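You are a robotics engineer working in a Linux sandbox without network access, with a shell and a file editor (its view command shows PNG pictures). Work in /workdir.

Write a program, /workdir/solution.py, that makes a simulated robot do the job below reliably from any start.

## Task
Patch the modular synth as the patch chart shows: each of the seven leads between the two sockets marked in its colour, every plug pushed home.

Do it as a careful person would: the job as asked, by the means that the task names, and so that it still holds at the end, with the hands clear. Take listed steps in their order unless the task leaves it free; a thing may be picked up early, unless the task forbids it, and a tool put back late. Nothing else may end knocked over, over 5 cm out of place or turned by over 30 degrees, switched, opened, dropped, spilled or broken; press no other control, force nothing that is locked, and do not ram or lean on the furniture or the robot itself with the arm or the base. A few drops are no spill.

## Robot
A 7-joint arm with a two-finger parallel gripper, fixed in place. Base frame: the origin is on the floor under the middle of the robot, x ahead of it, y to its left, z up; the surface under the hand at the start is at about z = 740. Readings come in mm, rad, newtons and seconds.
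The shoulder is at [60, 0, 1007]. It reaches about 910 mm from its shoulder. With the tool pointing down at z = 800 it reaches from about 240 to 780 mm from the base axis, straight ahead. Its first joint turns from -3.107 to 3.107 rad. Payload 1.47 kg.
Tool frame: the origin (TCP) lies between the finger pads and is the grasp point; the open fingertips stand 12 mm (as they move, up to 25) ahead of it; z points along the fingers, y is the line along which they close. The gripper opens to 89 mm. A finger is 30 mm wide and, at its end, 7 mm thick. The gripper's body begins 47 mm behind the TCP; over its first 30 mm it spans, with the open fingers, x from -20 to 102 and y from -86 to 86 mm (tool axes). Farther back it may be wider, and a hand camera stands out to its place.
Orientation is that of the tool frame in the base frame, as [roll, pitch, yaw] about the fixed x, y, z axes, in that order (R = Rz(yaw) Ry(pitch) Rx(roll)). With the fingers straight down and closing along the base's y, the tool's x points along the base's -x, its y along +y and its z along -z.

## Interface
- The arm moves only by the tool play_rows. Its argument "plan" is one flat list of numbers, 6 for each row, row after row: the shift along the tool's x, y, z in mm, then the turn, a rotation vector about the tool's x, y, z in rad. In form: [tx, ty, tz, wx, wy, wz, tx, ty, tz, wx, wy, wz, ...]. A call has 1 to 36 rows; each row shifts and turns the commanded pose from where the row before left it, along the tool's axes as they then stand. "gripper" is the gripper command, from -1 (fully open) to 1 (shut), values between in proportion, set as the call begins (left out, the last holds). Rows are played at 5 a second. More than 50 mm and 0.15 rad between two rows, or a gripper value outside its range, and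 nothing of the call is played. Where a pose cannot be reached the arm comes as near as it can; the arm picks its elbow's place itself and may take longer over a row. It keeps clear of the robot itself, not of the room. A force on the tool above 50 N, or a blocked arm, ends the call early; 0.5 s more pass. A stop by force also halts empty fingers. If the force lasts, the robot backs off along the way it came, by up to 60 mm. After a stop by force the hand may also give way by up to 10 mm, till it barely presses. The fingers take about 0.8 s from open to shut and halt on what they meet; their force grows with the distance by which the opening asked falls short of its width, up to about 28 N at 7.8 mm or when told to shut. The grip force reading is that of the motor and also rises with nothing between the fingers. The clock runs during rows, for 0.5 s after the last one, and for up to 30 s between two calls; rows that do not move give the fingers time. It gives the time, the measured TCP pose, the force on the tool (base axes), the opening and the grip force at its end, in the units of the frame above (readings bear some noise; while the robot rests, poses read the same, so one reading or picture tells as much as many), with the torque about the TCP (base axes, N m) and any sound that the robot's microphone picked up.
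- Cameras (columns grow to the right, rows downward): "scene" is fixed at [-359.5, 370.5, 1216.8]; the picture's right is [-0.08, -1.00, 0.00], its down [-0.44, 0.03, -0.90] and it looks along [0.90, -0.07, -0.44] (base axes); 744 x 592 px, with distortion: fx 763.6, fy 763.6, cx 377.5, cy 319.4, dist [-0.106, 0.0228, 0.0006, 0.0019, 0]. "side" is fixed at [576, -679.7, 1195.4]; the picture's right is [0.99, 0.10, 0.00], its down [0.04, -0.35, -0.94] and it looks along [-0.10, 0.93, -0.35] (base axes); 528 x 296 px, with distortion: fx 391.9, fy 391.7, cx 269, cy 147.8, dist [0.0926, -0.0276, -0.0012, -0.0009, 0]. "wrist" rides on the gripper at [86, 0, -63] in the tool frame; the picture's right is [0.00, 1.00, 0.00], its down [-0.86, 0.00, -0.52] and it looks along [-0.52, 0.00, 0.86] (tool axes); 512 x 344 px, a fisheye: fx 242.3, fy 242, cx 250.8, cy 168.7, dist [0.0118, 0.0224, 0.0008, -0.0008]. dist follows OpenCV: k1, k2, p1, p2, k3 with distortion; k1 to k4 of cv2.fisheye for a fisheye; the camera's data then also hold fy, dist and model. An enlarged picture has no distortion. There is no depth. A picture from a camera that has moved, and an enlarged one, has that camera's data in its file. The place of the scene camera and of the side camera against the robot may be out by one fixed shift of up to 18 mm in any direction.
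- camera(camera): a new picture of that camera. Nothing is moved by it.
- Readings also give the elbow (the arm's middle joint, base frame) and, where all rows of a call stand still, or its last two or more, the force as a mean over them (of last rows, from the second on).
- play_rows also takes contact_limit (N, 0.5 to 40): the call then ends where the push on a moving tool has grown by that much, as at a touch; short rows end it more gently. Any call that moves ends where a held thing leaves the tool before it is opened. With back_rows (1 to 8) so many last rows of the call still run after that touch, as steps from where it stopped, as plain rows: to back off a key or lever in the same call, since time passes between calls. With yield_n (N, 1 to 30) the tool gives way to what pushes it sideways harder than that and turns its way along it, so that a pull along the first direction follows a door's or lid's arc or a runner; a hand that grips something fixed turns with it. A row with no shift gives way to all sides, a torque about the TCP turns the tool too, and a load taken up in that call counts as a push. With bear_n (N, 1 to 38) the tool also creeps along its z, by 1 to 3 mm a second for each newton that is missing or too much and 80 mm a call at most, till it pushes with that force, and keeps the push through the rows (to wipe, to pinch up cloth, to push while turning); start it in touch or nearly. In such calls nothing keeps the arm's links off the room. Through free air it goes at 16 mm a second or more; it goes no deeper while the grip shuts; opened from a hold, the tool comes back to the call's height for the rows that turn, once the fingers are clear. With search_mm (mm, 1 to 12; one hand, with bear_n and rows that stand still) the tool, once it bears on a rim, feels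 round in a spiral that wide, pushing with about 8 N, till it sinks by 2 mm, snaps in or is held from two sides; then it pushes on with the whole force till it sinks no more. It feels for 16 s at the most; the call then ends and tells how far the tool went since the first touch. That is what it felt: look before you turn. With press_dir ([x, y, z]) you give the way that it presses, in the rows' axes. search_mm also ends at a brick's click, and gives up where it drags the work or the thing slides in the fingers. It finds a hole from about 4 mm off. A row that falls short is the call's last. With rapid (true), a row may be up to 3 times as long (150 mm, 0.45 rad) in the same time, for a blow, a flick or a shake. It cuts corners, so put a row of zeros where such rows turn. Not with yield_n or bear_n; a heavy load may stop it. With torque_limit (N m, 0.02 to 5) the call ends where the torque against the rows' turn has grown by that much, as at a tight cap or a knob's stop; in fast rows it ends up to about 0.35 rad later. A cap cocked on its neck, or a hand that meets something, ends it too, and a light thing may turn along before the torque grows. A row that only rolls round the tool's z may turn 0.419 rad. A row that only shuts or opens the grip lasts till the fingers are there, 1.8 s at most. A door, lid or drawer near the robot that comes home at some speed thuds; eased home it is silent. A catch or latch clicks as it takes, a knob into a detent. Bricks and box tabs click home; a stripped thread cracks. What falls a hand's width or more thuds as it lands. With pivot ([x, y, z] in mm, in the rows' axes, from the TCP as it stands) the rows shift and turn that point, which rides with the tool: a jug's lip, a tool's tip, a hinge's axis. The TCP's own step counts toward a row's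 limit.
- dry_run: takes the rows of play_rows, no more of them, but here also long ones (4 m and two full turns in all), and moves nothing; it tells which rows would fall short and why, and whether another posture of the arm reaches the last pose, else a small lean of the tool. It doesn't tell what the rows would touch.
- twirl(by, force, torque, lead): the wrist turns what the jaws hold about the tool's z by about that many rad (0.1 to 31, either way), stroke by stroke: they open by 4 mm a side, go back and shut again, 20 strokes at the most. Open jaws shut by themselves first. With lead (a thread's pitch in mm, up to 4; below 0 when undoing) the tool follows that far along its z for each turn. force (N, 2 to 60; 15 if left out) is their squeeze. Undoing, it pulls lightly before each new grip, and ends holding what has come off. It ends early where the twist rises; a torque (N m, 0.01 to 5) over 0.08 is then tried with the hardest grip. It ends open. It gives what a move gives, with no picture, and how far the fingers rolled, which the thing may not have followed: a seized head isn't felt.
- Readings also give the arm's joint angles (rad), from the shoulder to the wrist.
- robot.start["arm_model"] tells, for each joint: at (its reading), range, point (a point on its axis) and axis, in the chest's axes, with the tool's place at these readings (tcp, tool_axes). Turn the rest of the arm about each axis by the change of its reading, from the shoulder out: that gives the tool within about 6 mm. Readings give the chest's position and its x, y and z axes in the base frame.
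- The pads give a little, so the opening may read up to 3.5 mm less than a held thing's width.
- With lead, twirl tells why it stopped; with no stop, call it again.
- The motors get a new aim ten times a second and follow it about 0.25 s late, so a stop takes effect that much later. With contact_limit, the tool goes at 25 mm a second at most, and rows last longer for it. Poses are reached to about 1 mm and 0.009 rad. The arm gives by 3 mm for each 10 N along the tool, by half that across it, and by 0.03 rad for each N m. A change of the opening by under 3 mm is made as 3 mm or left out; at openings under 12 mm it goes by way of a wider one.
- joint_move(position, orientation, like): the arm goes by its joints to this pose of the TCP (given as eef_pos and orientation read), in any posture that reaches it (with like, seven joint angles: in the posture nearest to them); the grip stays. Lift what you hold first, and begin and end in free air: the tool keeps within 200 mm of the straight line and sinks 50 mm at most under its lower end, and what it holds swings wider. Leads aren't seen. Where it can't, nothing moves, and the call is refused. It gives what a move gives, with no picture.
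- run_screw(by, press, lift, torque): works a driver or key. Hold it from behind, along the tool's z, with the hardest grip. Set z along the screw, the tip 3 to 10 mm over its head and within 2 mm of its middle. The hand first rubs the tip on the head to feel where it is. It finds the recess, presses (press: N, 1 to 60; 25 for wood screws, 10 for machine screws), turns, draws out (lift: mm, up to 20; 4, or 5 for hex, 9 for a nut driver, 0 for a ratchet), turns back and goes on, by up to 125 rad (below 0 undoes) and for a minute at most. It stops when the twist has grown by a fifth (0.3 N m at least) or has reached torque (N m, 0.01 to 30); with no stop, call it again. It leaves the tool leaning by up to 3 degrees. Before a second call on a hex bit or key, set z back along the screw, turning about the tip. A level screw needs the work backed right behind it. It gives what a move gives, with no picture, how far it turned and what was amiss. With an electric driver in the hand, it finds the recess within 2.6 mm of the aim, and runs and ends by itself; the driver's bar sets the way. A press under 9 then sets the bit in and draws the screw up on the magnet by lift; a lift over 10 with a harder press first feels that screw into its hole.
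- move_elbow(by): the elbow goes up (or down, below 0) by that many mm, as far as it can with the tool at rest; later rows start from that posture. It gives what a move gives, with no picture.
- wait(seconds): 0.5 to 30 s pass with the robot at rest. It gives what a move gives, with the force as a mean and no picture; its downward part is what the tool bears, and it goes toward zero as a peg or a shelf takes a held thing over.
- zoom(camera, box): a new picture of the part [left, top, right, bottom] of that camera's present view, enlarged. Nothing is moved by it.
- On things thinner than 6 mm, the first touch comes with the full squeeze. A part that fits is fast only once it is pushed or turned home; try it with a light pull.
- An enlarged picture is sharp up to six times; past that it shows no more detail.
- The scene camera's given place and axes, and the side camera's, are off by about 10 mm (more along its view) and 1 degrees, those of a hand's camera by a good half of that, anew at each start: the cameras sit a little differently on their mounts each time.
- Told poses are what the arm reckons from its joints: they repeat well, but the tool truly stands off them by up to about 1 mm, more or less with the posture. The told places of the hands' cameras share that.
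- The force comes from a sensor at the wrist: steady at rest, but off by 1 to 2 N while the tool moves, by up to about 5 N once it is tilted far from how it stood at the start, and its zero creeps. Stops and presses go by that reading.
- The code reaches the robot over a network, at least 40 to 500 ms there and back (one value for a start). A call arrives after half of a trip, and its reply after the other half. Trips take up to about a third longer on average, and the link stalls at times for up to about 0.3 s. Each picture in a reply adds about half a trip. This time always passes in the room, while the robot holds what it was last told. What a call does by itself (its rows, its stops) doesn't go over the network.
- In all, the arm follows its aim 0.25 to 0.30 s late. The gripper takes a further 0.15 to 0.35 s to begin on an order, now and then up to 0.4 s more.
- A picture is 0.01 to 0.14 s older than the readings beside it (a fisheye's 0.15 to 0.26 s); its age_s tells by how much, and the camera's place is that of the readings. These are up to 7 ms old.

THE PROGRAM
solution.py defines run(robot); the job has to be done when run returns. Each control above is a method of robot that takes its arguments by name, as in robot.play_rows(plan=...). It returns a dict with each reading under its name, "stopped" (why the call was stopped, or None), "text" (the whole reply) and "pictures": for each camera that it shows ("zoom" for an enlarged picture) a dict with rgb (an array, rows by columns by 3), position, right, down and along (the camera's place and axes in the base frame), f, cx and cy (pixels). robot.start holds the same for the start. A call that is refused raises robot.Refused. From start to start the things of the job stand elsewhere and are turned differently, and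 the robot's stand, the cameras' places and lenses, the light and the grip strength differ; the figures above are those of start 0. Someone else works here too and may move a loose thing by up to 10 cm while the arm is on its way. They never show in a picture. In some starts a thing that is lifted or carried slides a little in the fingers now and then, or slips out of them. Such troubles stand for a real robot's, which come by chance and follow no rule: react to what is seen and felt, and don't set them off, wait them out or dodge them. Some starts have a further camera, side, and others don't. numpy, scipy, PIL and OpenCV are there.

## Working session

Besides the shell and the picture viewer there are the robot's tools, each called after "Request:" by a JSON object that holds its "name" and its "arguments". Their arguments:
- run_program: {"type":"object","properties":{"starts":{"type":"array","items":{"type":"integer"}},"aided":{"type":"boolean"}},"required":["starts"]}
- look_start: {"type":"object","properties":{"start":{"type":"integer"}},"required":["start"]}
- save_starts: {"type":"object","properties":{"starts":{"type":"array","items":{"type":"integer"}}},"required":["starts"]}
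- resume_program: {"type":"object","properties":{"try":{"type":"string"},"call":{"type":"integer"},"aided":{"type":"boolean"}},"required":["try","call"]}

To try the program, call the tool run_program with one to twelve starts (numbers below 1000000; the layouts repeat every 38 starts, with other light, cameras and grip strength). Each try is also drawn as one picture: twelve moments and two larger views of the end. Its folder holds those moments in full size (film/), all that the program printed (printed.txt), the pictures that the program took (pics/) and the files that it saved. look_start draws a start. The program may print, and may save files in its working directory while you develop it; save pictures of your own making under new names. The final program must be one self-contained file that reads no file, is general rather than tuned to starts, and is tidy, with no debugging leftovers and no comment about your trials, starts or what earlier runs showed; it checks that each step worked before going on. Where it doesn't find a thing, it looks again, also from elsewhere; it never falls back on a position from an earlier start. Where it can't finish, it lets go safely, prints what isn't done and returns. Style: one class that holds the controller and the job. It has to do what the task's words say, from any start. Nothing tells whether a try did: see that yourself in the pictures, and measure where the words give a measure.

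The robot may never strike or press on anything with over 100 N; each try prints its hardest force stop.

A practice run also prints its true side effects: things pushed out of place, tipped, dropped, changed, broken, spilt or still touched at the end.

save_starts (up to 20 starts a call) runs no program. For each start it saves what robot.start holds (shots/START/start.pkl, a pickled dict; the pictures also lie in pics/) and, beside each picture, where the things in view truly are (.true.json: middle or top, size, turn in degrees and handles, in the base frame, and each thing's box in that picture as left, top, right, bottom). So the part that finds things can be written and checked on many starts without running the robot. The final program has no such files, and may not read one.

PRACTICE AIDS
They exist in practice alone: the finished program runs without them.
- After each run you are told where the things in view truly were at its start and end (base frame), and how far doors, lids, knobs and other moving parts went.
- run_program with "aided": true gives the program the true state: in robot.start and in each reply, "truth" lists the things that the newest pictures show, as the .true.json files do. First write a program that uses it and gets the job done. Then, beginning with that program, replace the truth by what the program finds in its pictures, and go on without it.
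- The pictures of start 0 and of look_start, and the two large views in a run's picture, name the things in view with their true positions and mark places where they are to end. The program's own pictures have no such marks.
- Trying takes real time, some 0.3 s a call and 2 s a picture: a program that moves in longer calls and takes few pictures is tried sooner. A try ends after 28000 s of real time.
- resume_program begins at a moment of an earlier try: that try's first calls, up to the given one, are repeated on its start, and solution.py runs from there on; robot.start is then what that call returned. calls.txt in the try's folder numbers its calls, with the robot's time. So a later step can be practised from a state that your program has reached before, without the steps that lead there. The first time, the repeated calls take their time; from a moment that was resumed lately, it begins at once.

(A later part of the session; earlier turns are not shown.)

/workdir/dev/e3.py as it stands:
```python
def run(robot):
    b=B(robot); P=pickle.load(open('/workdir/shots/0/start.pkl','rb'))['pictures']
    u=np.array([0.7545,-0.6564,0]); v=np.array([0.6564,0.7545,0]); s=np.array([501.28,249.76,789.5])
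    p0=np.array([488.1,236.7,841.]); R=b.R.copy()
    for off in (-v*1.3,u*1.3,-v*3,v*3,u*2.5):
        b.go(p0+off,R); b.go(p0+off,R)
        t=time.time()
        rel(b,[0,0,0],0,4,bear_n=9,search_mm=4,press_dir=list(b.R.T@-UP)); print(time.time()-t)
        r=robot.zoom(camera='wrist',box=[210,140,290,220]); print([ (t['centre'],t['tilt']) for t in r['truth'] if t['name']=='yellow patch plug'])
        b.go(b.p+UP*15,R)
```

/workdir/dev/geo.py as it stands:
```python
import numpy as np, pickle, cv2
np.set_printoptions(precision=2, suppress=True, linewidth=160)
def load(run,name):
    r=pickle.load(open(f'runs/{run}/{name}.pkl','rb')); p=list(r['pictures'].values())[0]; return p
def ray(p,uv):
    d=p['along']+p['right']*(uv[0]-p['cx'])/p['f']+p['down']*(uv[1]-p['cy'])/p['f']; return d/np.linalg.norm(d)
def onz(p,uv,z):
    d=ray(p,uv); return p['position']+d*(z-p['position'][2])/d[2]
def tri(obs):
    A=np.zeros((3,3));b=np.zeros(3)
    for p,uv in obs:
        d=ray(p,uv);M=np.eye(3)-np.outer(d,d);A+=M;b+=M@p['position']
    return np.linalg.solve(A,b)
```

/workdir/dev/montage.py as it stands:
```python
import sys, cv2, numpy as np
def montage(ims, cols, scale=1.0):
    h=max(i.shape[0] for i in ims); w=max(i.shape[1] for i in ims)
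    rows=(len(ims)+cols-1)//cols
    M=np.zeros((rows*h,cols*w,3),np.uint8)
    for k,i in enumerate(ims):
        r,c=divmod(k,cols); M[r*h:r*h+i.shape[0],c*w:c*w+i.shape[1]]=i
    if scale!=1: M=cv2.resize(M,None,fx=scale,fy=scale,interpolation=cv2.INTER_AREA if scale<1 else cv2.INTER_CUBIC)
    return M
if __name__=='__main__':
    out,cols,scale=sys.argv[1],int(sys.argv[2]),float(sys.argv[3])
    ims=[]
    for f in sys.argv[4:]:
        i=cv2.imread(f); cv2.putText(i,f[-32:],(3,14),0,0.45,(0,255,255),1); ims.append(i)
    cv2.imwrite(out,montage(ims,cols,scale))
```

```bash
cd /workdir; cat >> dev/geo.py <<'E'
def proj(p,X):
    d=X-p['position']; z=d@p['along']; x=d@p['right']/z; y=d@p['down']/z
    return np.stack([p['cx']+p['f']*x,p['cy']+p['f']*y],-1)
E
python3 - <<'E'
import sys; sys.path.insert(0,'dev')
from geo import *
R='003_start0'
u=np.array([0.7545,-0.6564,0]); v=np.array([0.6564,0.7545,0]); f1=np.array([395.8,288.5,789.5]); c=f1+u*3.5*35+v*20
U,V=np.meshgrid(np.arange(-210,210,0.25),np.arange(110,-70,-0.25))
X=c+U[...,None]*u+V[...,None]*v
ims=[]
for n in ['b','b2']:
    p=load(R,n); q=proj(p,X).astype(np.float32)
    im=cv2.remap(p['rgb'][...,::-1].copy(),q[...,0],q[...,1],cv2.INTER_CUBIC)
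    for k in range(-200,201,25): cv2.line(im,((k+210)*4,0),((k+210)*4,12),(0,255,255)); cv2.putText(im,str(k),((k+210)*4,24),0,0.4,(0,255,255))
    for k in range(-60,101,10): cv2.line(im,(0,(110-k)*4),(12,(110-k)*4),(0,255,255)); cv2.putText(im,str(k),(14,(110-k)*4),0,0.4,(0,255,255))
    ims.append(im)
cv2.imwrite('dev/out/m.png',np.vstack(ims))
E
```

```text
(no output)
```

View /workdir/dev/out/m.png

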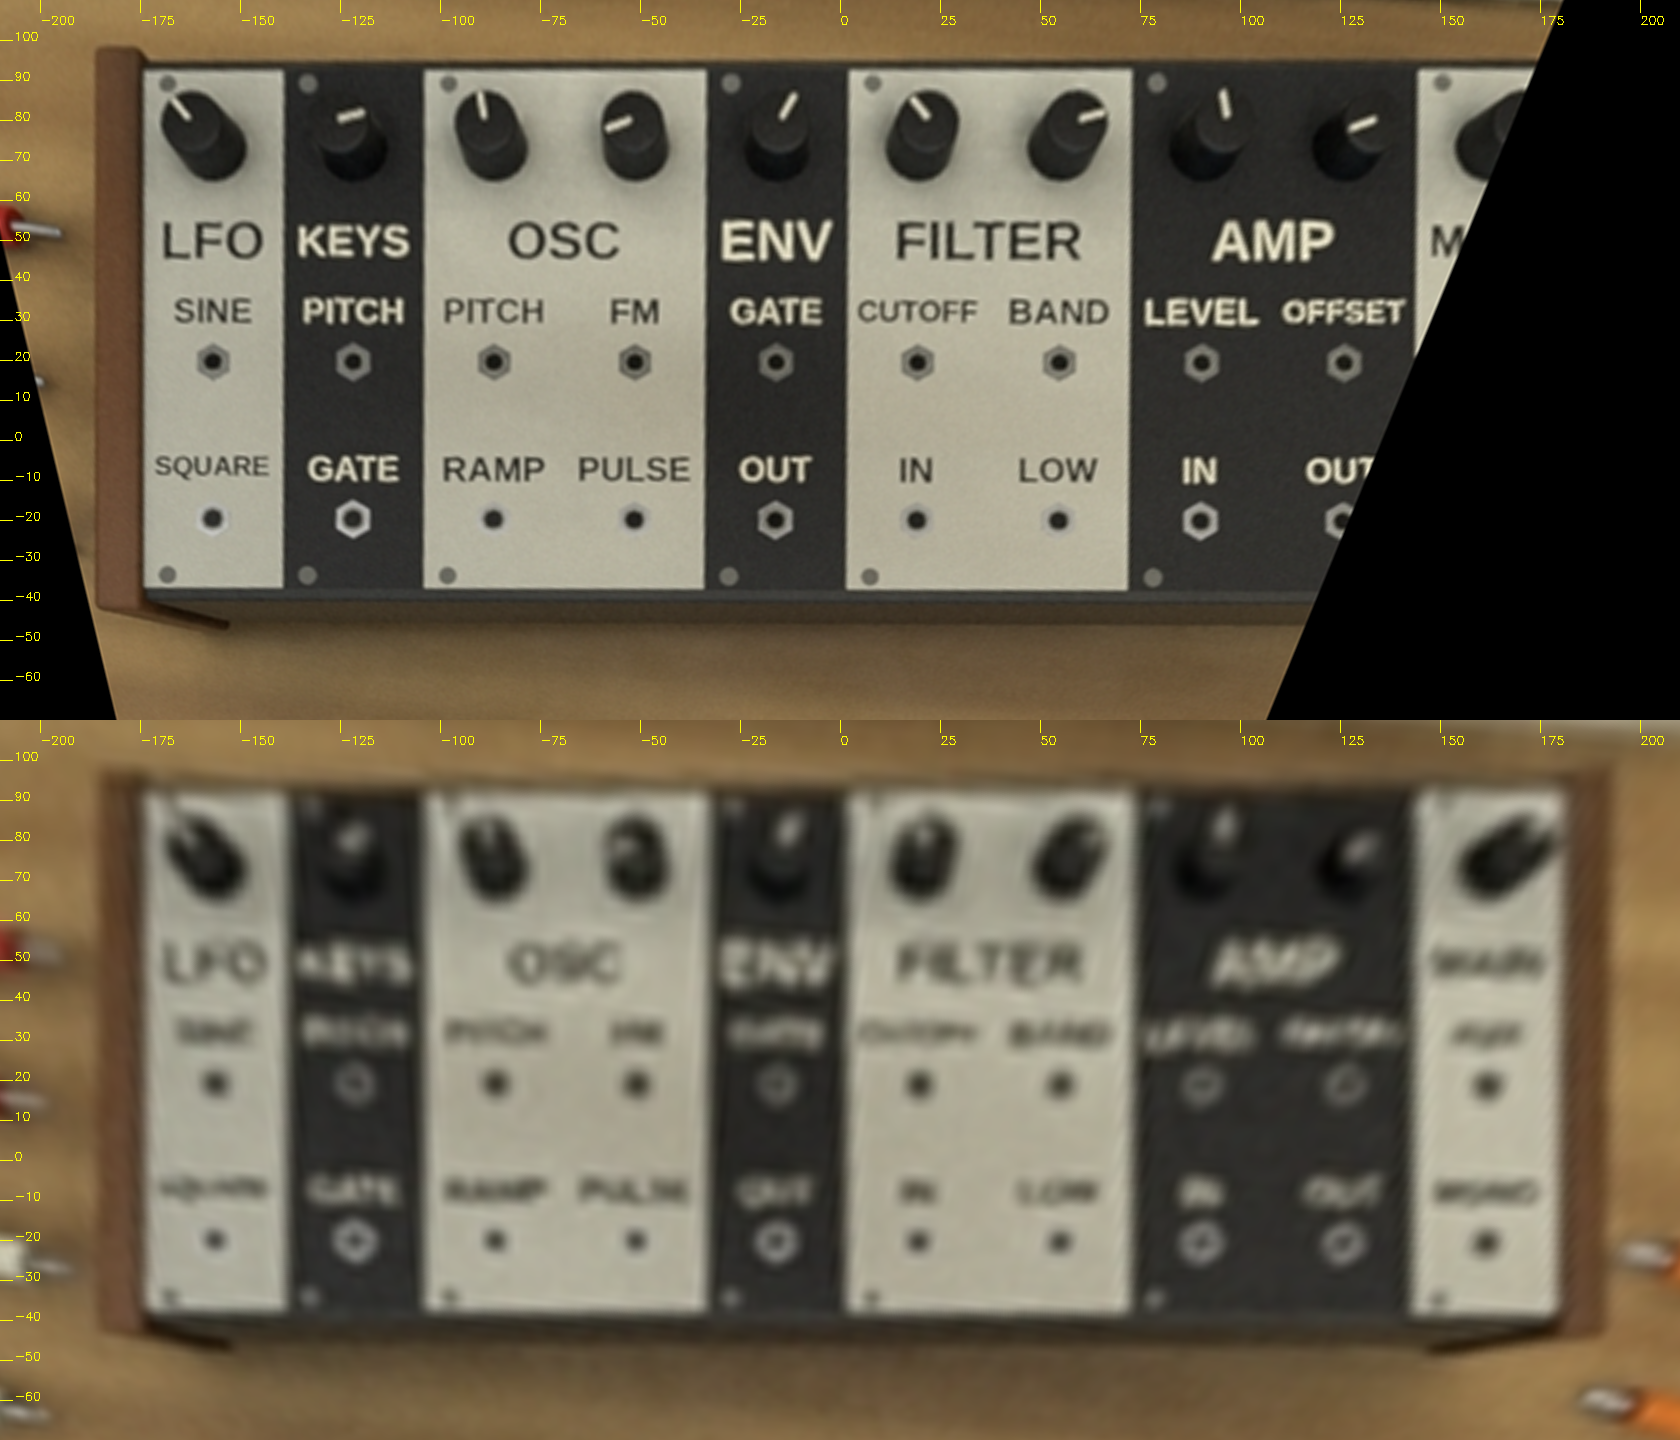

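```bash
mkdir -p /workdir/src; cd /workdir; cat > src/00_head.py <<'E'
"""Patch a modular synth as its patch chart shows.

A lying plug is taken by a corner of the finger pads with the hand leaning back over its cord,
so that it stands upright once the hand has swung a quarter turn.  It is set into its socket,
gripped anew and pushed until it snaps.  Lengths are in mm, angles in rad, forces in N.
"""
from dataclasses import dataclass, replace

import cv2
import numpy as np
from scipy import ndimage, optimize
from scipy.spatial.transform import Rotation

UP = np.array([0.0, 0.0, 1.0])
TABLE = 740.0

# The synth, in its own frame: u along the rows, v toward the knobs, origin amid the sockets.
PANEL_HEIGHT = 52.0
PITCH = 35.0
ROW_V = (-19.5, 19.5)
LIGHT_COLUMNS = (0, 2, 3, 5, 6, 9)
PANEL_V = (-36.8, 91.7)
CASE_U, CASE_V = 188.0, (-43.0, 98.0)
KNOB_V = 72.5
SOCKETS = [(row, column) for row in range(2) for column in range(10)]
E
cat > src/10_geom.py <<'E'


# ---------------------------------------------------------------- geometry

def unit(v):
    v = np.asarray(v, float)
    return v / np.maximum(np.linalg.norm(v, axis=-1, keepdims=True), 1e-12)


def turn(vector):
    """Rotation matrix of a rotation vector."""
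    return cv2.Rodrigues(np.asarray(vector, float))[0]


def turn_between(a, b):
    """Rotation vector, in base axes, that takes orientation a to b."""
    return Rotation.from_matrix(b @ a.T).as_rotvec()


def axes(z, x):
    """Orientation with this z axis and its x axis nearest to x."""
    z = unit(z)
    x = unit(x - z * np.dot(x, z))
    return np.column_stack([x, np.cross(z, x), z])


def heading(angle):
    return np.array([np.cos(angle), np.sin(angle), 0.0])


@dataclass
class Frame:
    """A place and orientation in the base frame."""
    p: np.ndarray
    R: np.ndarray

    def out(self, local):
        return self.p + np.asarray(local, float) @ self.R.T

    def into(self, points):
        return (np.asarray(points, float) - self.p) @ self.R

    def shifted(self, by):
        return Frame(self.p + by, self.R)


def upright(x, y, z, yaw):
    return Frame(np.array([x, y, z], float), axes(UP, heading(yaw)))


def socket_place(socket):
    row, column = socket
    return np.array([(column - 4.5) * PITCH, ROW_V[row], 0.0])


@dataclass
class View:
    """A picture with its camera; the frame's axes are right, down and along."""
    rgb: np.ndarray
    frame: Frame
    focal: np.ndarray
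    centre: np.ndarray
    dist: np.ndarray = None
    fisheye: bool = False

    @classmethod
    def of(cls, picture):
        R = axes(picture["along"], np.asarray(picture["right"], float))
        return cls(np.asarray(picture["rgb"]), Frame(np.array(picture["position"], float), R),
                   np.array([picture["f"], picture.get("fy", picture["f"])]),
                   np.array([picture["cx"], picture["cy"]]), picture.get("dist"),
                   picture.get("model") == "fisheye")

    def project(self, points):
        """Pixels of points; those behind the camera land far outside the picture."""
        q = self.frame.into(points)
        ahead = q[..., 2:] > 1.0
        xy = q[..., :2] / np.where(ahead, q[..., 2:], 1.0)
        if self.dist is not None:
            k = self.dist
            r = np.maximum(np.linalg.norm(xy, axis=-1, keepdims=True), 1e-9)
            if self.fisheye:
                t = np.arctan(r)
                xy = xy * t * (1 + k[0] * t ** 2 + k[1] * t ** 4 + k[2] * t ** 6 + k[3] * t ** 8) / r
            else:
                xy = xy * (1 + k[0] * r ** 2 + k[1] * r ** 4)
                ahead = ahead & (r < 1.2)
        return np.where(ahead, xy * self.focal + self.centre, -1e4)

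    def rays(self, pixels):
        """Directions of the pixels of an enlarged picture."""
        xy = (np.asarray(pixels, float) - self.centre) / self.focal
        return unit(np.concatenate([xy, np.ones_like(xy[..., :1])], -1)) @ self.frame.R.T

    def holds(self, pixels, margin=0):
        height, width = self.rgb.shape[:2]
        return ((pixels >= margin) & (pixels <= np.array([width, height]) - 1 - margin)).all(-1)

    def sample(self, points, image=None):
        """The picture's (or this image's) values at a 2-D array of points, and which are in view."""
        pixels = self.project(points).astype(np.float32)
        image = self.rgb.astype(np.float32) if image is None else image
        values = cv2.remap(image, pixels[..., 0], pixels[..., 1], cv2.INTER_LINEAR,
                           borderMode=cv2.BORDER_REPLICATE)
        return values, self.holds(pixels)


def plane_grid(frame, us, vs):
    u, v = np.meshgrid(us, vs)
    return frame.out(np.stack([u, v, np.zeros_like(u)], -1))
E
cat > src/20_synth.py <<'E'


# ---------------------------------------------------------------- finding the synth

def shade(view):
    """+1 where the picture is light grey, -1 where it is black, 0 where it is coloured."""
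    rgb = cv2.GaussianBlur(view.rgb.astype(np.float32), (0, 0), 0.8) + 4
    light = rgb.mean(-1)
    level = np.percentile(light, 90)
    pale = np.clip((rgb.min(-1) / rgb.max(-1) - 0.5) / 0.2, 0, 1)
    return (np.clip((light / level - 0.45) / 0.3, 0, 1) * pale
            - np.clip((0.5 - light / level) / 0.2, 0, 1)).astype(np.float32)


def stripes(u, v, v_range):
    """The modules' pattern of light (+1) and black (-1), 0 off the panel."""
    column = np.floor(u / PITCH + 5)
    inside = (column >= 0) & (column < 10) & (v > v_range[0]) & (v < v_range[1])
    return np.where(np.isin(column, LIGHT_COLUMNS), 0.8, -1.2) * inside


def synth_candidates(views, count=3):
    """Likely frames of the synth, best first, by its stripes in the plane of its panel."""
    cell, z = 5.0, TABLE + PANEL_HEIGHT
    xs, ys = np.arange(-300, 1100, cell), np.arange(-900, 1000, cell)
    points = plane_grid(upright(0, 0, z, 0), xs, ys)
    seen = np.zeros(points.shape[:2], np.float32)
    for view in views:
        values, valid = view.sample(points, shade(view))
        seen += values * valid
    seen -= cv2.GaussianBlur(seen, (0, 0), 50 / cell)
    dx, dy = np.meshgrid(*[np.arange(-42, 43) * cell] * 2)
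    found = []
    for yaw in np.radians(np.arange(0, 360, 3)):
        c, s = np.cos(yaw), np.sin(yaw)
        pattern = stripes(c * dx + s * dy, c * dy - s * dx, PANEL_V).astype(np.float32)
        score = cv2.filter2D(seen, -1, pattern / np.abs(pattern).sum(), borderType=cv2.BORDER_CONSTANT)
        score[points[..., :2] @ [-s, c] < 100] = -1           # its front faces the robot
        row, column = np.unravel_index(score.argmax(), score.shape)
        found.append((score.max() / len(views), upright(xs[column], ys[row], z, yaw)))
    best = []
    for score, frame in sorted(found, key=lambda f: -f[0]):
        if all(np.linalg.norm(frame.p - other.p) > 50 for _, other in best):
            best.append((score, frame))
    return best[:count]
E
cat > dev/load.py <<'E'
import glob
def load(upto='99'):
    g={}
    src=''.join(open(f).read() for f in sorted(glob.glob('/workdir/src/*.py')) if f.split('/')[-1][:2]<=upto)
    open('/workdir/dev/_sol.py','w').write(src)
    import importlib,sys
    sys.path.insert(0,'/workdir/dev'); sys.modules.pop('_sol',None); importlib.invalidate_caches()
    return importlib.import_module('_sol')
E
cat > dev/t_coarse.py <<'E'
import sys,pickle,json,time; sys.path.insert(0,'dev'); sys.dont_write_bytecode=True
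from load import load; S=load(); import numpy as np, cv2
np.set_printoptions(precision=0, suppress=True, linewidth=200)
out={}; ims=[]
for s in range(28):
    d=pickle.load(open(f'shots/{s}/start.pkl','rb')); V={k:S.View.of(p) for k,p in d['pictures'].items()}
    t=time.time(); c=S.synth_candidates([V['scene'],V['wrist']]); t=time.time()-t
    f=c[0][1]; out[s]=(f.p,f.R)
    yaw=np.degrees(np.arctan2(f.R[1,1],f.R[0,1]))
    print(s,[round(float(x[0]),2) for x in c],f.p,'r',round(np.hypot(*f.p[:2])),'v heading',round(yaw),'rel radial',round(yaw-np.degrees(np.arctan2(f.p[1],f.p[0]))),'base in synth',f.into([0,0,0])[:2],round(t,1))
    g=S.plane_grid(f.shifted(-S.UP*50),np.arange(-600,600,3.),np.arange(300,-350,-3.))
    im,ok=V['scene'].sample(g); im=(im*ok[...,None]).astype(np.uint8)[...,::-1].copy()
    im2,ok=V['wrist'].sample(S.plane_grid(f,np.arange(-200,200,3.),np.arange(100,-50,-3.))); im[:50,:134]=(im2*ok[...,None])[...,::-1]
    cv2.putText(im,str(s),(360,15),0,0.5,(0,255,255)); ims.append(im)
pickle.dump(out,open('dev/coarse.pkl','wb'))
from montage import montage; cv2.imwrite('dev/out/m.png',montage(ims,5))
E
python3 dev/t_coarse.py
```

```text
0 [0.64, 0.26, 0.17] [500. 220. 792.] r 546 v heading 51 rel radial 27 base in synth [-250. -486.] 0.7
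1 [0.43, 0.24, 0.21] [590. 315. 792.] r 669 v heading 45 rel radial 17 base in synth [-194. -640.] 0.6
2 [0.37, 0.17, 0.14] [ 475. -140.  792.] r 495 v heading 3 rel radial 19 base in synth [-165. -467.] 0.6
3 [0.58, 0.24, 0.21] [ 490. -160.  792.] r 515 v heading 3 rel radial 21 base in synth [-185. -481.] 0.6
4 [0.36, 0.29, 0.25] [500. 210. 792.] r 542 v heading 48 rel radial 25 base in synth [-231. -491.] 0.6
5 [0.28, 0.27, 0.25] [ 465. -145.  792.] r 487 v heading 0 rel radial 17 base in synth [-145. -465.] 0.7
6 [0.35, 0.28, 0.23] [510. 330. 792.] r 607 v heading 45 rel radial 12 base in synth [-127. -594.] 0.6
7 [0.35, 0.25, 0.24] [605. 835. 792.] r 1031 v heading 93 rel radial 39 base in synth [-648. -802.] 0.6
8 [0.59, 0.25, 0.2] [ 475. -195.  792.] r 513 v heading 0 rel radial 22 base in synth [-195. -475.] 0.6
9 [0.62, 0.33, 0.33] [495. -80. 792.] r 501 v heading -6 rel radial 3 base in synth [ -28. -501.] 0.7
10 [0.54, 0.19, 0.17] [450. 400. 792.] r 602 v heading 45 rel radial 3 base in synth [ -35. -601.] 0.7
11 [0.32, 0.29, 0.28] [ 445. -145.  792.] r 468 v heading 3 rel radial 21 base in synth [-168. -437.] 0.7
12 [0.57, 0.23, 0.19] [ 385. -135.  792.] r 408 v heading -3 rel radial 16 base in synth [-115. -392.] 0.7
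13 [0.66, 0.25, 0.17] [425. 350. 792.] r 551 v heading 45 rel radial 6 base in synth [ -53. -548.] 0.7
14 [0.54, 0.24, 0.19] [ 405. -170.  792.] r 439 v heading -9 rel radial 14 base in synth [-105. -427.] 0.7
15 [0.51, 0.3, 0.24] [435. 310. 792.] r 534 v heading 45 rel radial 10 base in synth [ -88. -527.] 0.6
16 [0.35, 0.31, 0.29] [425. 335. 792.] r 541 v heading 45 rel radial 7 base in synth [ -64. -537.] 0.7
17 [0.32, 0.26, 0.22] [665. 665. 792.] r 940 v heading 87 rel radial 42 base in synth [-629. -699.] 0.7
18 [0.52, 0.31, 0.24] [395. 335. 792.] r 518 v heading 42 rel radial 2 base in synth [ -15. -518.] 0.7
19 [0.42, 0.21, 0.15] [480. 320. 792.] r 577 v heading 48 rel radial 14 base in synth [-143. -559.] 0.7
20 [0.57, 0.25, 0.24] [ 510. -150.  792.] r 532 v heading 3 rel radial 19 base in synth [-176. -501.] 0.6
21 [0.57, 0.27, 0.26] [495. -30. 792.] r 496 v heading -3 rel radial 0 base in synth [  -4. -496.] 0.6
22 [0.47, 0.25, 0.2] [495. 290. 792.] r 574 v heading 45 rel radial 15 base in synth [-145. -555.] 0.6
23 [0.22, 0.21, 0.2] [1000. -545.  792.] r 1139 v heading -51 rel radial -22 base in synth [  434. -1053.] 0.7
24 [0.61, 0.29, 0.2] [505. -35. 792.] r 506 v heading 0 rel radial 4 base in synth [ -35. -505.] 0.7
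25 [0.25, 0.24, 0.21] [935. 350. 792.] r 998 v heading 9 rel radial -12 base in synth [ 199. -978.] 0.7
26 [0.34, 0.26, 0.17] [480. 220. 792.] r 528 v heading 51 rel radial 26 base in synth [-235. -473.] 0.7
27 [0.3, 0.29, 0.22] [610. 825. 792.] r 1026 v heading 87 rel radial 33 base in synth [-566. -856.] 0.7
```

View /workdir/dev/out/m.png

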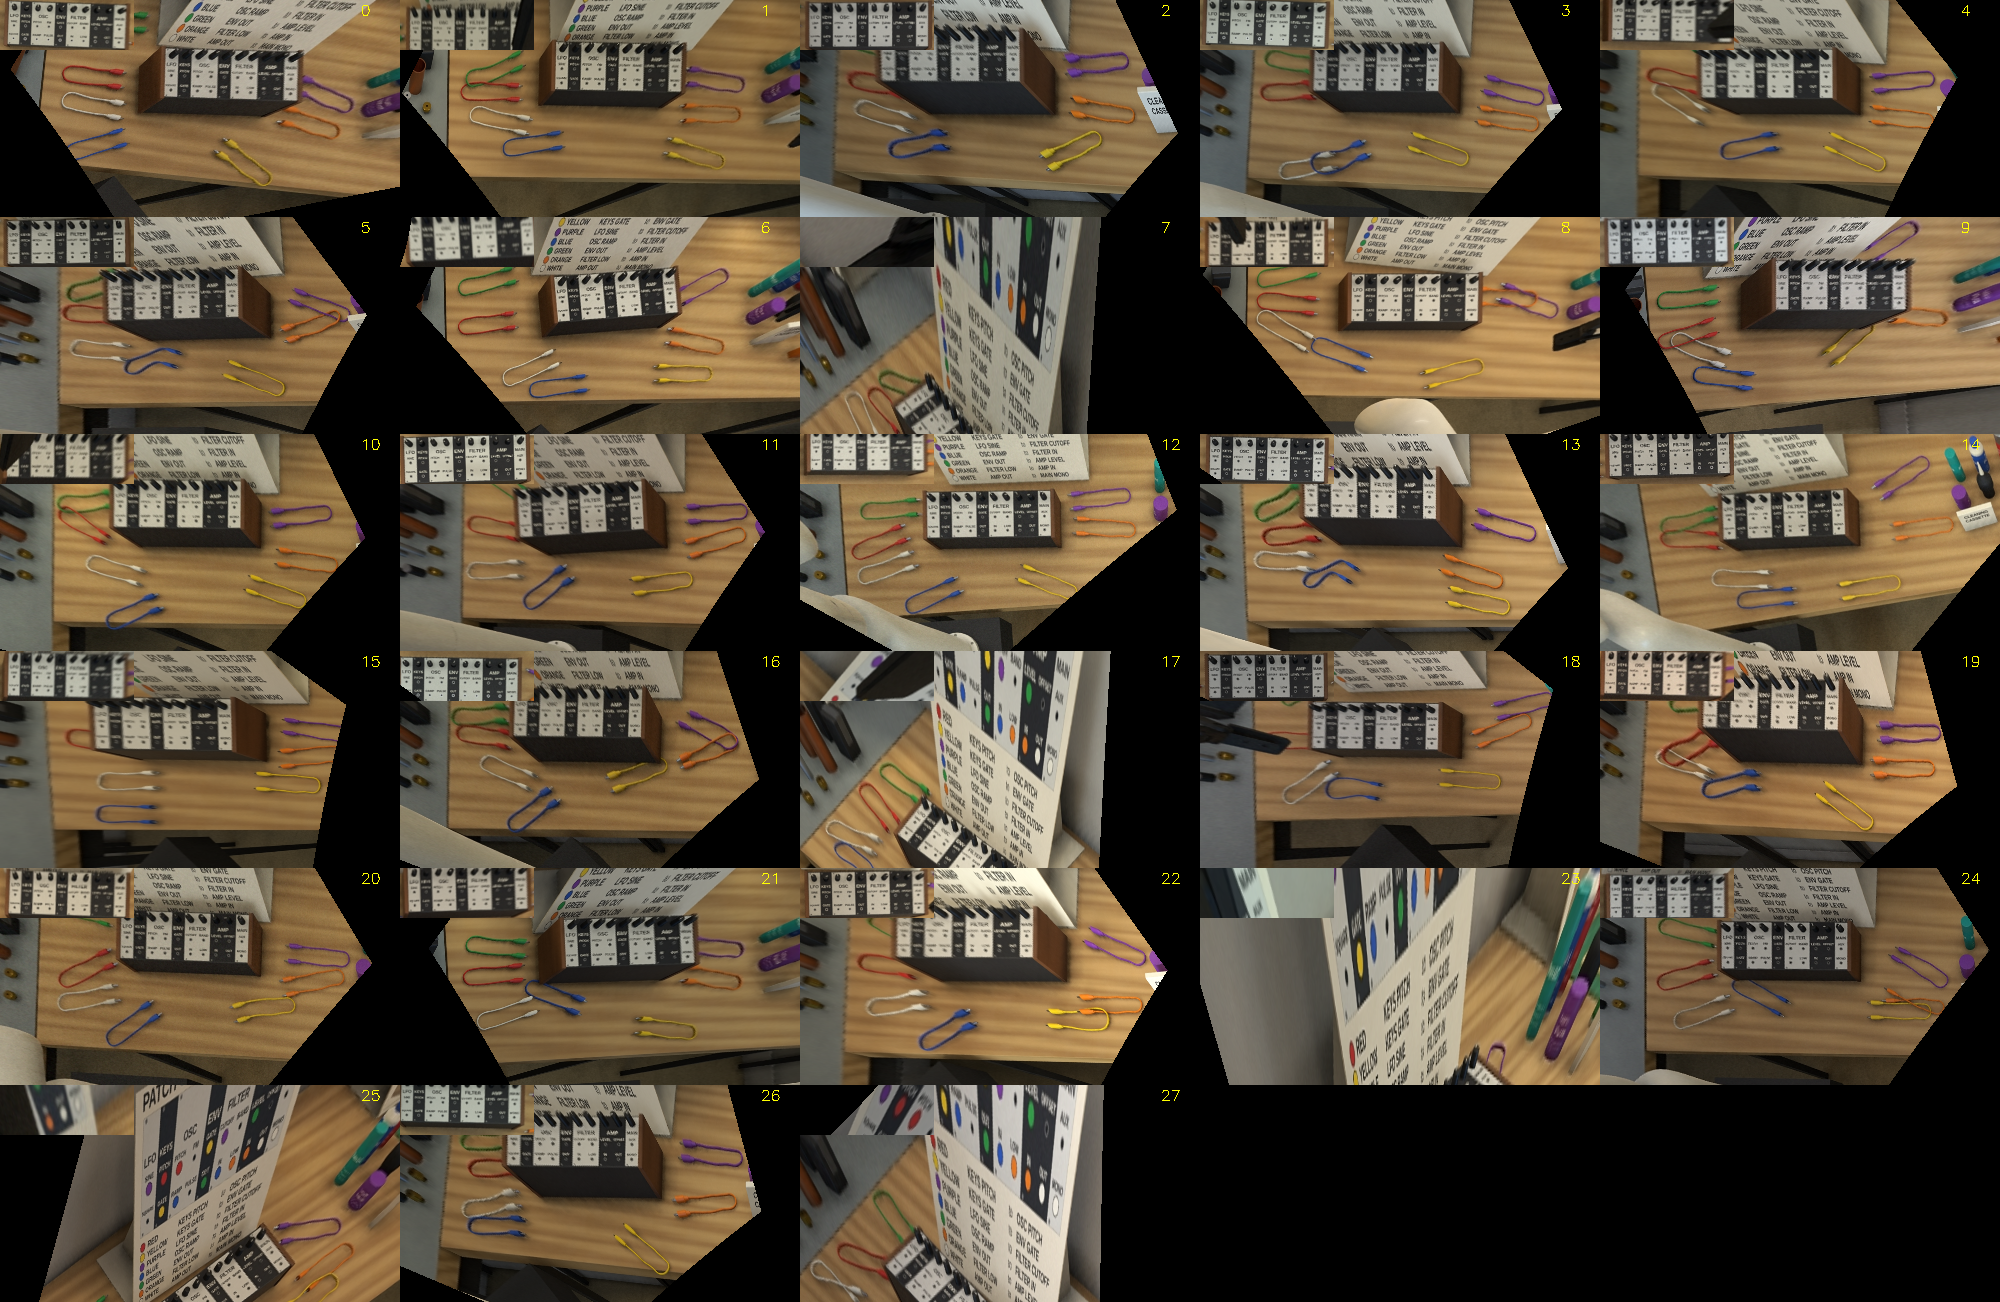

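```bash
cd /workdir; python3 - <<'E'
import re
s=open('src/20_synth.py').read()
a=s.index('def synth_candidates')
s=s[:a]+'''def stripe_scores(view, cell, xs, ys, yaws):
    """How well the panel's stripes fit the view, by yaw and place in the plane of the panel."""
    values, valid = view.sample(plane_grid(upright(0, 0, TABLE + PANEL_HEIGHT, 0), xs, ys), shade(view))
    seen = values * valid
    seen -= cv2.GaussianBlur(seen, (0, 0), 50 / cell)
    dx, dy = np.meshgrid(*[np.arange(-int(205 / cell), int(205 / cell) + 1) * cell] * 2)
    scores = []
    for c, s in zip(np.cos(yaws), np.sin(yaws)):
        pattern = stripes(c * dx + s * dy, c * dy - s * dx, PANEL_V).astype(np.float32)
        scores.append(cv2.filter2D(seen, -1, pattern / np.abs(pattern).sum(), borderType=cv2.BORDER_CONSTANT))
    return np.array(scores)


def synth_candidates(views, count=3):
    """Likely frames of the synth within reach and facing the robot, best first."""
    cell, yaws = 5.0, np.radians(np.arange(-180, 180, 3))
    xs, ys = np.arange(-300, 1000, cell), np.arange(-1000, 1000, cell)
    total = 0
    for view in views:
        scores = stripe_scores(view, cell, xs, ys, yaws)
        total = total + 0.3 * scores + ndimage.maximum_filter(scores, (3, 7, 7))
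    x, y = np.meshgrid(xs, ys)
    facing = np.cos(yaws)[:, None, None] * y - np.sin(yaws)[:, None, None] * x
    total[(facing < 200) | (np.hypot(x, y) > 820)] = -9
    found = []
    for _ in range(count):
        k, row, column = np.unravel_index(total.argmax(), total.shape)
        found.append(upright(xs[column], ys[row], TABLE + PANEL_HEIGHT, yaws[k]))
        total[:, np.hypot(x - xs[column], y - ys[row]) < 80] = -9
    return found


def synth_near(view, guess, reach):
    """The frame within reach of a guess at which the stripes fit this view best, and the fit."""
    cell = 2.0
    yaws = np.arctan2(guess.R[1, 0], guess.R[0, 0]) + np.radians(np.arange(-6, 6.1, 0.75)) * reach / 30
    span = np.arange(-210 - reach, 211 + reach, cell)
    scores = stripe_scores(view, cell, guess.p[0] + span, guess.p[1] + span, yaws)
    scores[:, np.hypot(*np.meshgrid(span, span)) > reach] = -9
    k, row, column = np.unravel_index(scores.argmax(), scores.shape)
    return upright(guess.p[0] + span[column], guess.p[1] + span[row], guess.p[2], yaws[k]), scores.max()


def find_sockets(view, synth, reach, sockets=SOCKETS):
    """Pixels of the bare sockets that are seen within reach of where they are expected."""
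    cell = 0.25
    span = np.arange(-reach - 6, reach + 6.01, cell)
    r = np.hypot(*np.meshgrid(*[np.arange(-22, 23) * cell] * 2))
    hole, nut, window = r < 1.6, (r > 2.4) & (r < 3.6), r < 5.4
    kernel = (nut / nut.sum() - hole / hole.sum()).astype(np.float32)
    grey = np.sqrt(view.rgb.astype(np.float32).mean(-1))
    found = {}
    for socket in sockets:
        place = Frame(synth.out(socket_place(socket)), synth.R)
        patch, valid = view.sample(plane_grid(place, span, span), grey)
        if not valid.all():
            continue
        response = cv2.filter2D(patch, -1, kernel)[24:-24, 24:-24]
        row, column = np.unravel_index(response.argmax(), response.shape)
        if response.max() < 0.7:
            continue
        centre = np.array([span[column + 24], span[row + 24], 0.0])
        near = np.arange(-22, 23) * cell
        for _ in range(5):                          # a socket looks the same after half a turn
            patch = view.sample(plane_grid(Frame(place.out(centre), place.R), near, near), grey)[0]
            patch = cv2.GaussianBlur(patch, (0, 0), 1.2)
            dv, du = np.gradient(patch + patch[::-1, ::-1], cell)
            odd = (patch - patch[::-1, ::-1])[window]
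            step = np.linalg.lstsq(np.column_stack([du[window], dv[window]]), -odd, rcond=None)[0]
            centre[:2] += np.clip(step, -0.4, 0.4)
        if odd.std() < 0.55 * patch[window].std() and np.abs(step).max() < 0.05:
            found[socket] = view.project(place.out(centre))
    return found


def mounted(view, mount):
    """The view with its camera's told place corrected by the error of its mount."""
    told = view.frame
    return replace(view, frame=Frame(told.out(mount[:3]), told.R @ turn(mount[3:])))


def fit_synth(sightings, synth, mount, mount_spread):
    """Synth frame, camera mount error and rms misfit (mm) from (view, socket pixels) pairs."""
    start = np.r_[synth.p, np.arctan2(synth.R[1, 0], synth.R[0, 0])]
    posture_spread = np.array([0.4, 0.4, 0.4, 0.001, 0.001, 0.001])
    data = [(view, np.array([socket_place(s) for s in found]), np.array(list(found.values())))
            for view, found in sightings if found]

    def misfits(x):
        frame = upright(*(start + x[:4] * [1, 1, 1, 0.005]))
        parts = []
        for k, (view, places, pixels) in enumerate(data):
            seen = mounted(view, mount + x[4:10] * mount_spread + x[10 + 6 * k:16 + 6 * k] * posture_spread)
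            points = frame.out(places)
            scale = seen.frame.into(points)[:, 2:] / seen.focal
            parts.append(((seen.project(points) - pixels) * scale).ravel())
        return np.concatenate(parts)

    def residuals(x):
        error = misfits(x) / 0.1
        return np.r_[error / (1 + (error / 3) ** 2) ** 0.25, x[:4] / 30, x[4:]]

    x = optimize.least_squares(residuals, np.zeros(10 + 6 * len(data)), max_nfev=40).x
    return (upright(*(start + x[:4] * [1, 1, 1, 0.005])), mount + x[4:10] * mount_spread,
            1.5 * np.median(np.abs(misfits(x))))
'''
open('src/20_synth.py','w').write(s)
s=open('dev/t_coarse.py').read()
s=s.replace("f=c[0][1];","f=c[0];").replace("[round(float(x[0]),2) for x in c],","")
open('dev/t_coarse.py','w').write(s)
E
python3 dev/t_coarse.py | cut -c1-100 | paste - - 
python3 - <<'E'
import sys; sys.path.insert(0,'dev'); sys.dont_write_bytecode=True
from load import load; S=load(); import numpy as np, cv2, pickle
ims=[]
for run,n,ax in [('003_start0','m',0),('003_start0','l',1),('003_start0','j',1),('004_start0','c',0)]:
    r=pickle.load(open(f'runs/{run}/{n}.pkl','rb')); v=S.View.of(r['pictures']['zoom']); p,R=r['pose']
    F=S.Frame(p,np.c_[R[:,ax],R[:,2],np.cross(R[:,ax],R[:,2])])
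    im,ok=v.sample(S.plane_grid(F,np.arange(-120,120,0.5),np.arange(-330,50,0.5)))
    im=(255*(im/255)**0.6*ok[...,None]).astype(np.uint8)[...,::-1].copy()
    for k in range(-100,101,20): cv2.line(im,((k+120)*2,0),((k+120)*2,760),(0,200,255) if k else (0,0,255),1); cv2.putText(im,str(k),((k+120)*2,14),0,0.35,(0,255,255))
    for k in range(-320,41,20): cv2.line(im,(0,(k+330)*2),(480,(k+330)*2),(0,200,255) if k else (0,0,255),1); cv2.putText(im,str(k),(0,(k+330)*2),0,0.35,(0,255,255))
    ims.append(im)
cv2.imwrite('dev/out/m.png',np.hstack(ims))
E
```

```text
0 [500. 220. 792.] r 546 v heading 51 rel radial 27 base in synth [-250. -486.] 2.2	1 [590. 315. 792.] r 669 v heading 45 rel radial 17 base in synth [-194. -640.] 2.1
2 [ 470. -135.  792.] r 489 v heading 3 rel radial 19 base in synth [-159. -462.] 2.1	3 [ 495. -160.  792.] r 520 v heading 0 rel radial 18 base in synth [-160. -495.] 2.1
4 [505. 215. 792.] r 549 v heading 45 rel radial 22 base in synth [-205. -509.] 2.2	5 [ 450. -160.  792.] r 478 v heading 0 rel radial 20 base in synth [-160. -450.] 2.1
6 [515. 330. 792.] r 612 v heading 45 rel radial 12 base in synth [-131. -598.] 2.0	7 [490. 325. 792.] r 588 v heading 45 rel radial 11 base in synth [-117. -576.] 2.0
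8 [ 470. -195.  792.] r 509 v heading -3 rel radial 20 base in synth [-170. -480.] 2.1	9 [495. -80. 792.] r 501 v heading -6 rel radial 3 base in synth [ -28. -501.] 2.2
10 [450. 400. 792.] r 602 v heading 45 rel radial 3 base in synth [ -35. -601.] 2.1	11 [ 435. -155.  792.] r 462 v heading 3 rel radial 23 base in synth [-178. -426.] 2.2
12 [ 395. -135.  792.] r 417 v heading -3 rel radial 16 base in synth [-114. -402.] 2.2	13 [425. 350. 792.] r 551 v heading 45 rel radial 6 base in synth [ -53. -548.] 2.2
14 [ 405. -170.  792.] r 439 v heading -9 rel radial 14 base in synth [-105. -427.] 2.2	15 [435. 310. 792.] r 534 v heading 45 rel radial 10 base in synth [ -88. -527.] 2.1
16 [415. 330. 792.] r 530 v heading 45 rel radial 7 base in synth [ -60. -527.] 2.1	17 [525. 275. 792.] r 593 v heading 48 rel radial 20 base in synth [-206. -556.] 2.1
18 [400. 335. 792.] r 522 v heading 45 rel radial 5 base in synth [ -46. -520.] 2.2	19 [480. 320. 792.] r 577 v heading 48 rel radial 14 base in synth [-143. -559.] 2.2
20 [ 520. -145.  792.] r 540 v heading 3 rel radial 19 base in synth [-172. -512.] 2.1	21 [495. -30. 792.] r 496 v heading -3 rel radial 0 base in synth [  -4. -496.] 2.1
22 [495. 290. 792.] r 574 v heading 45 rel radial 15 base in synth [-145. -555.] 2.2	23 [500. -95. 792.] r 509 v heading -3 rel radial 8 base in synth [ -69. -504.] 2.1
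24 [505. -35. 792.] r 506 v heading 0 rel radial 4 base in synth [ -35. -505.] 2.1	25 [550. 265. 792.] r 611 v heading 48 rel radial 22 base in synth [-231. -565.] 2.0
26 [475. 235. 792.] r 530 v heading 54 rel radial 28 base in synth [-246. -469.] 2.0	27 [450. 350. 792.] r 570 v heading 42 rel radial 4 base in synth [ -41. -569.] 2.0
```

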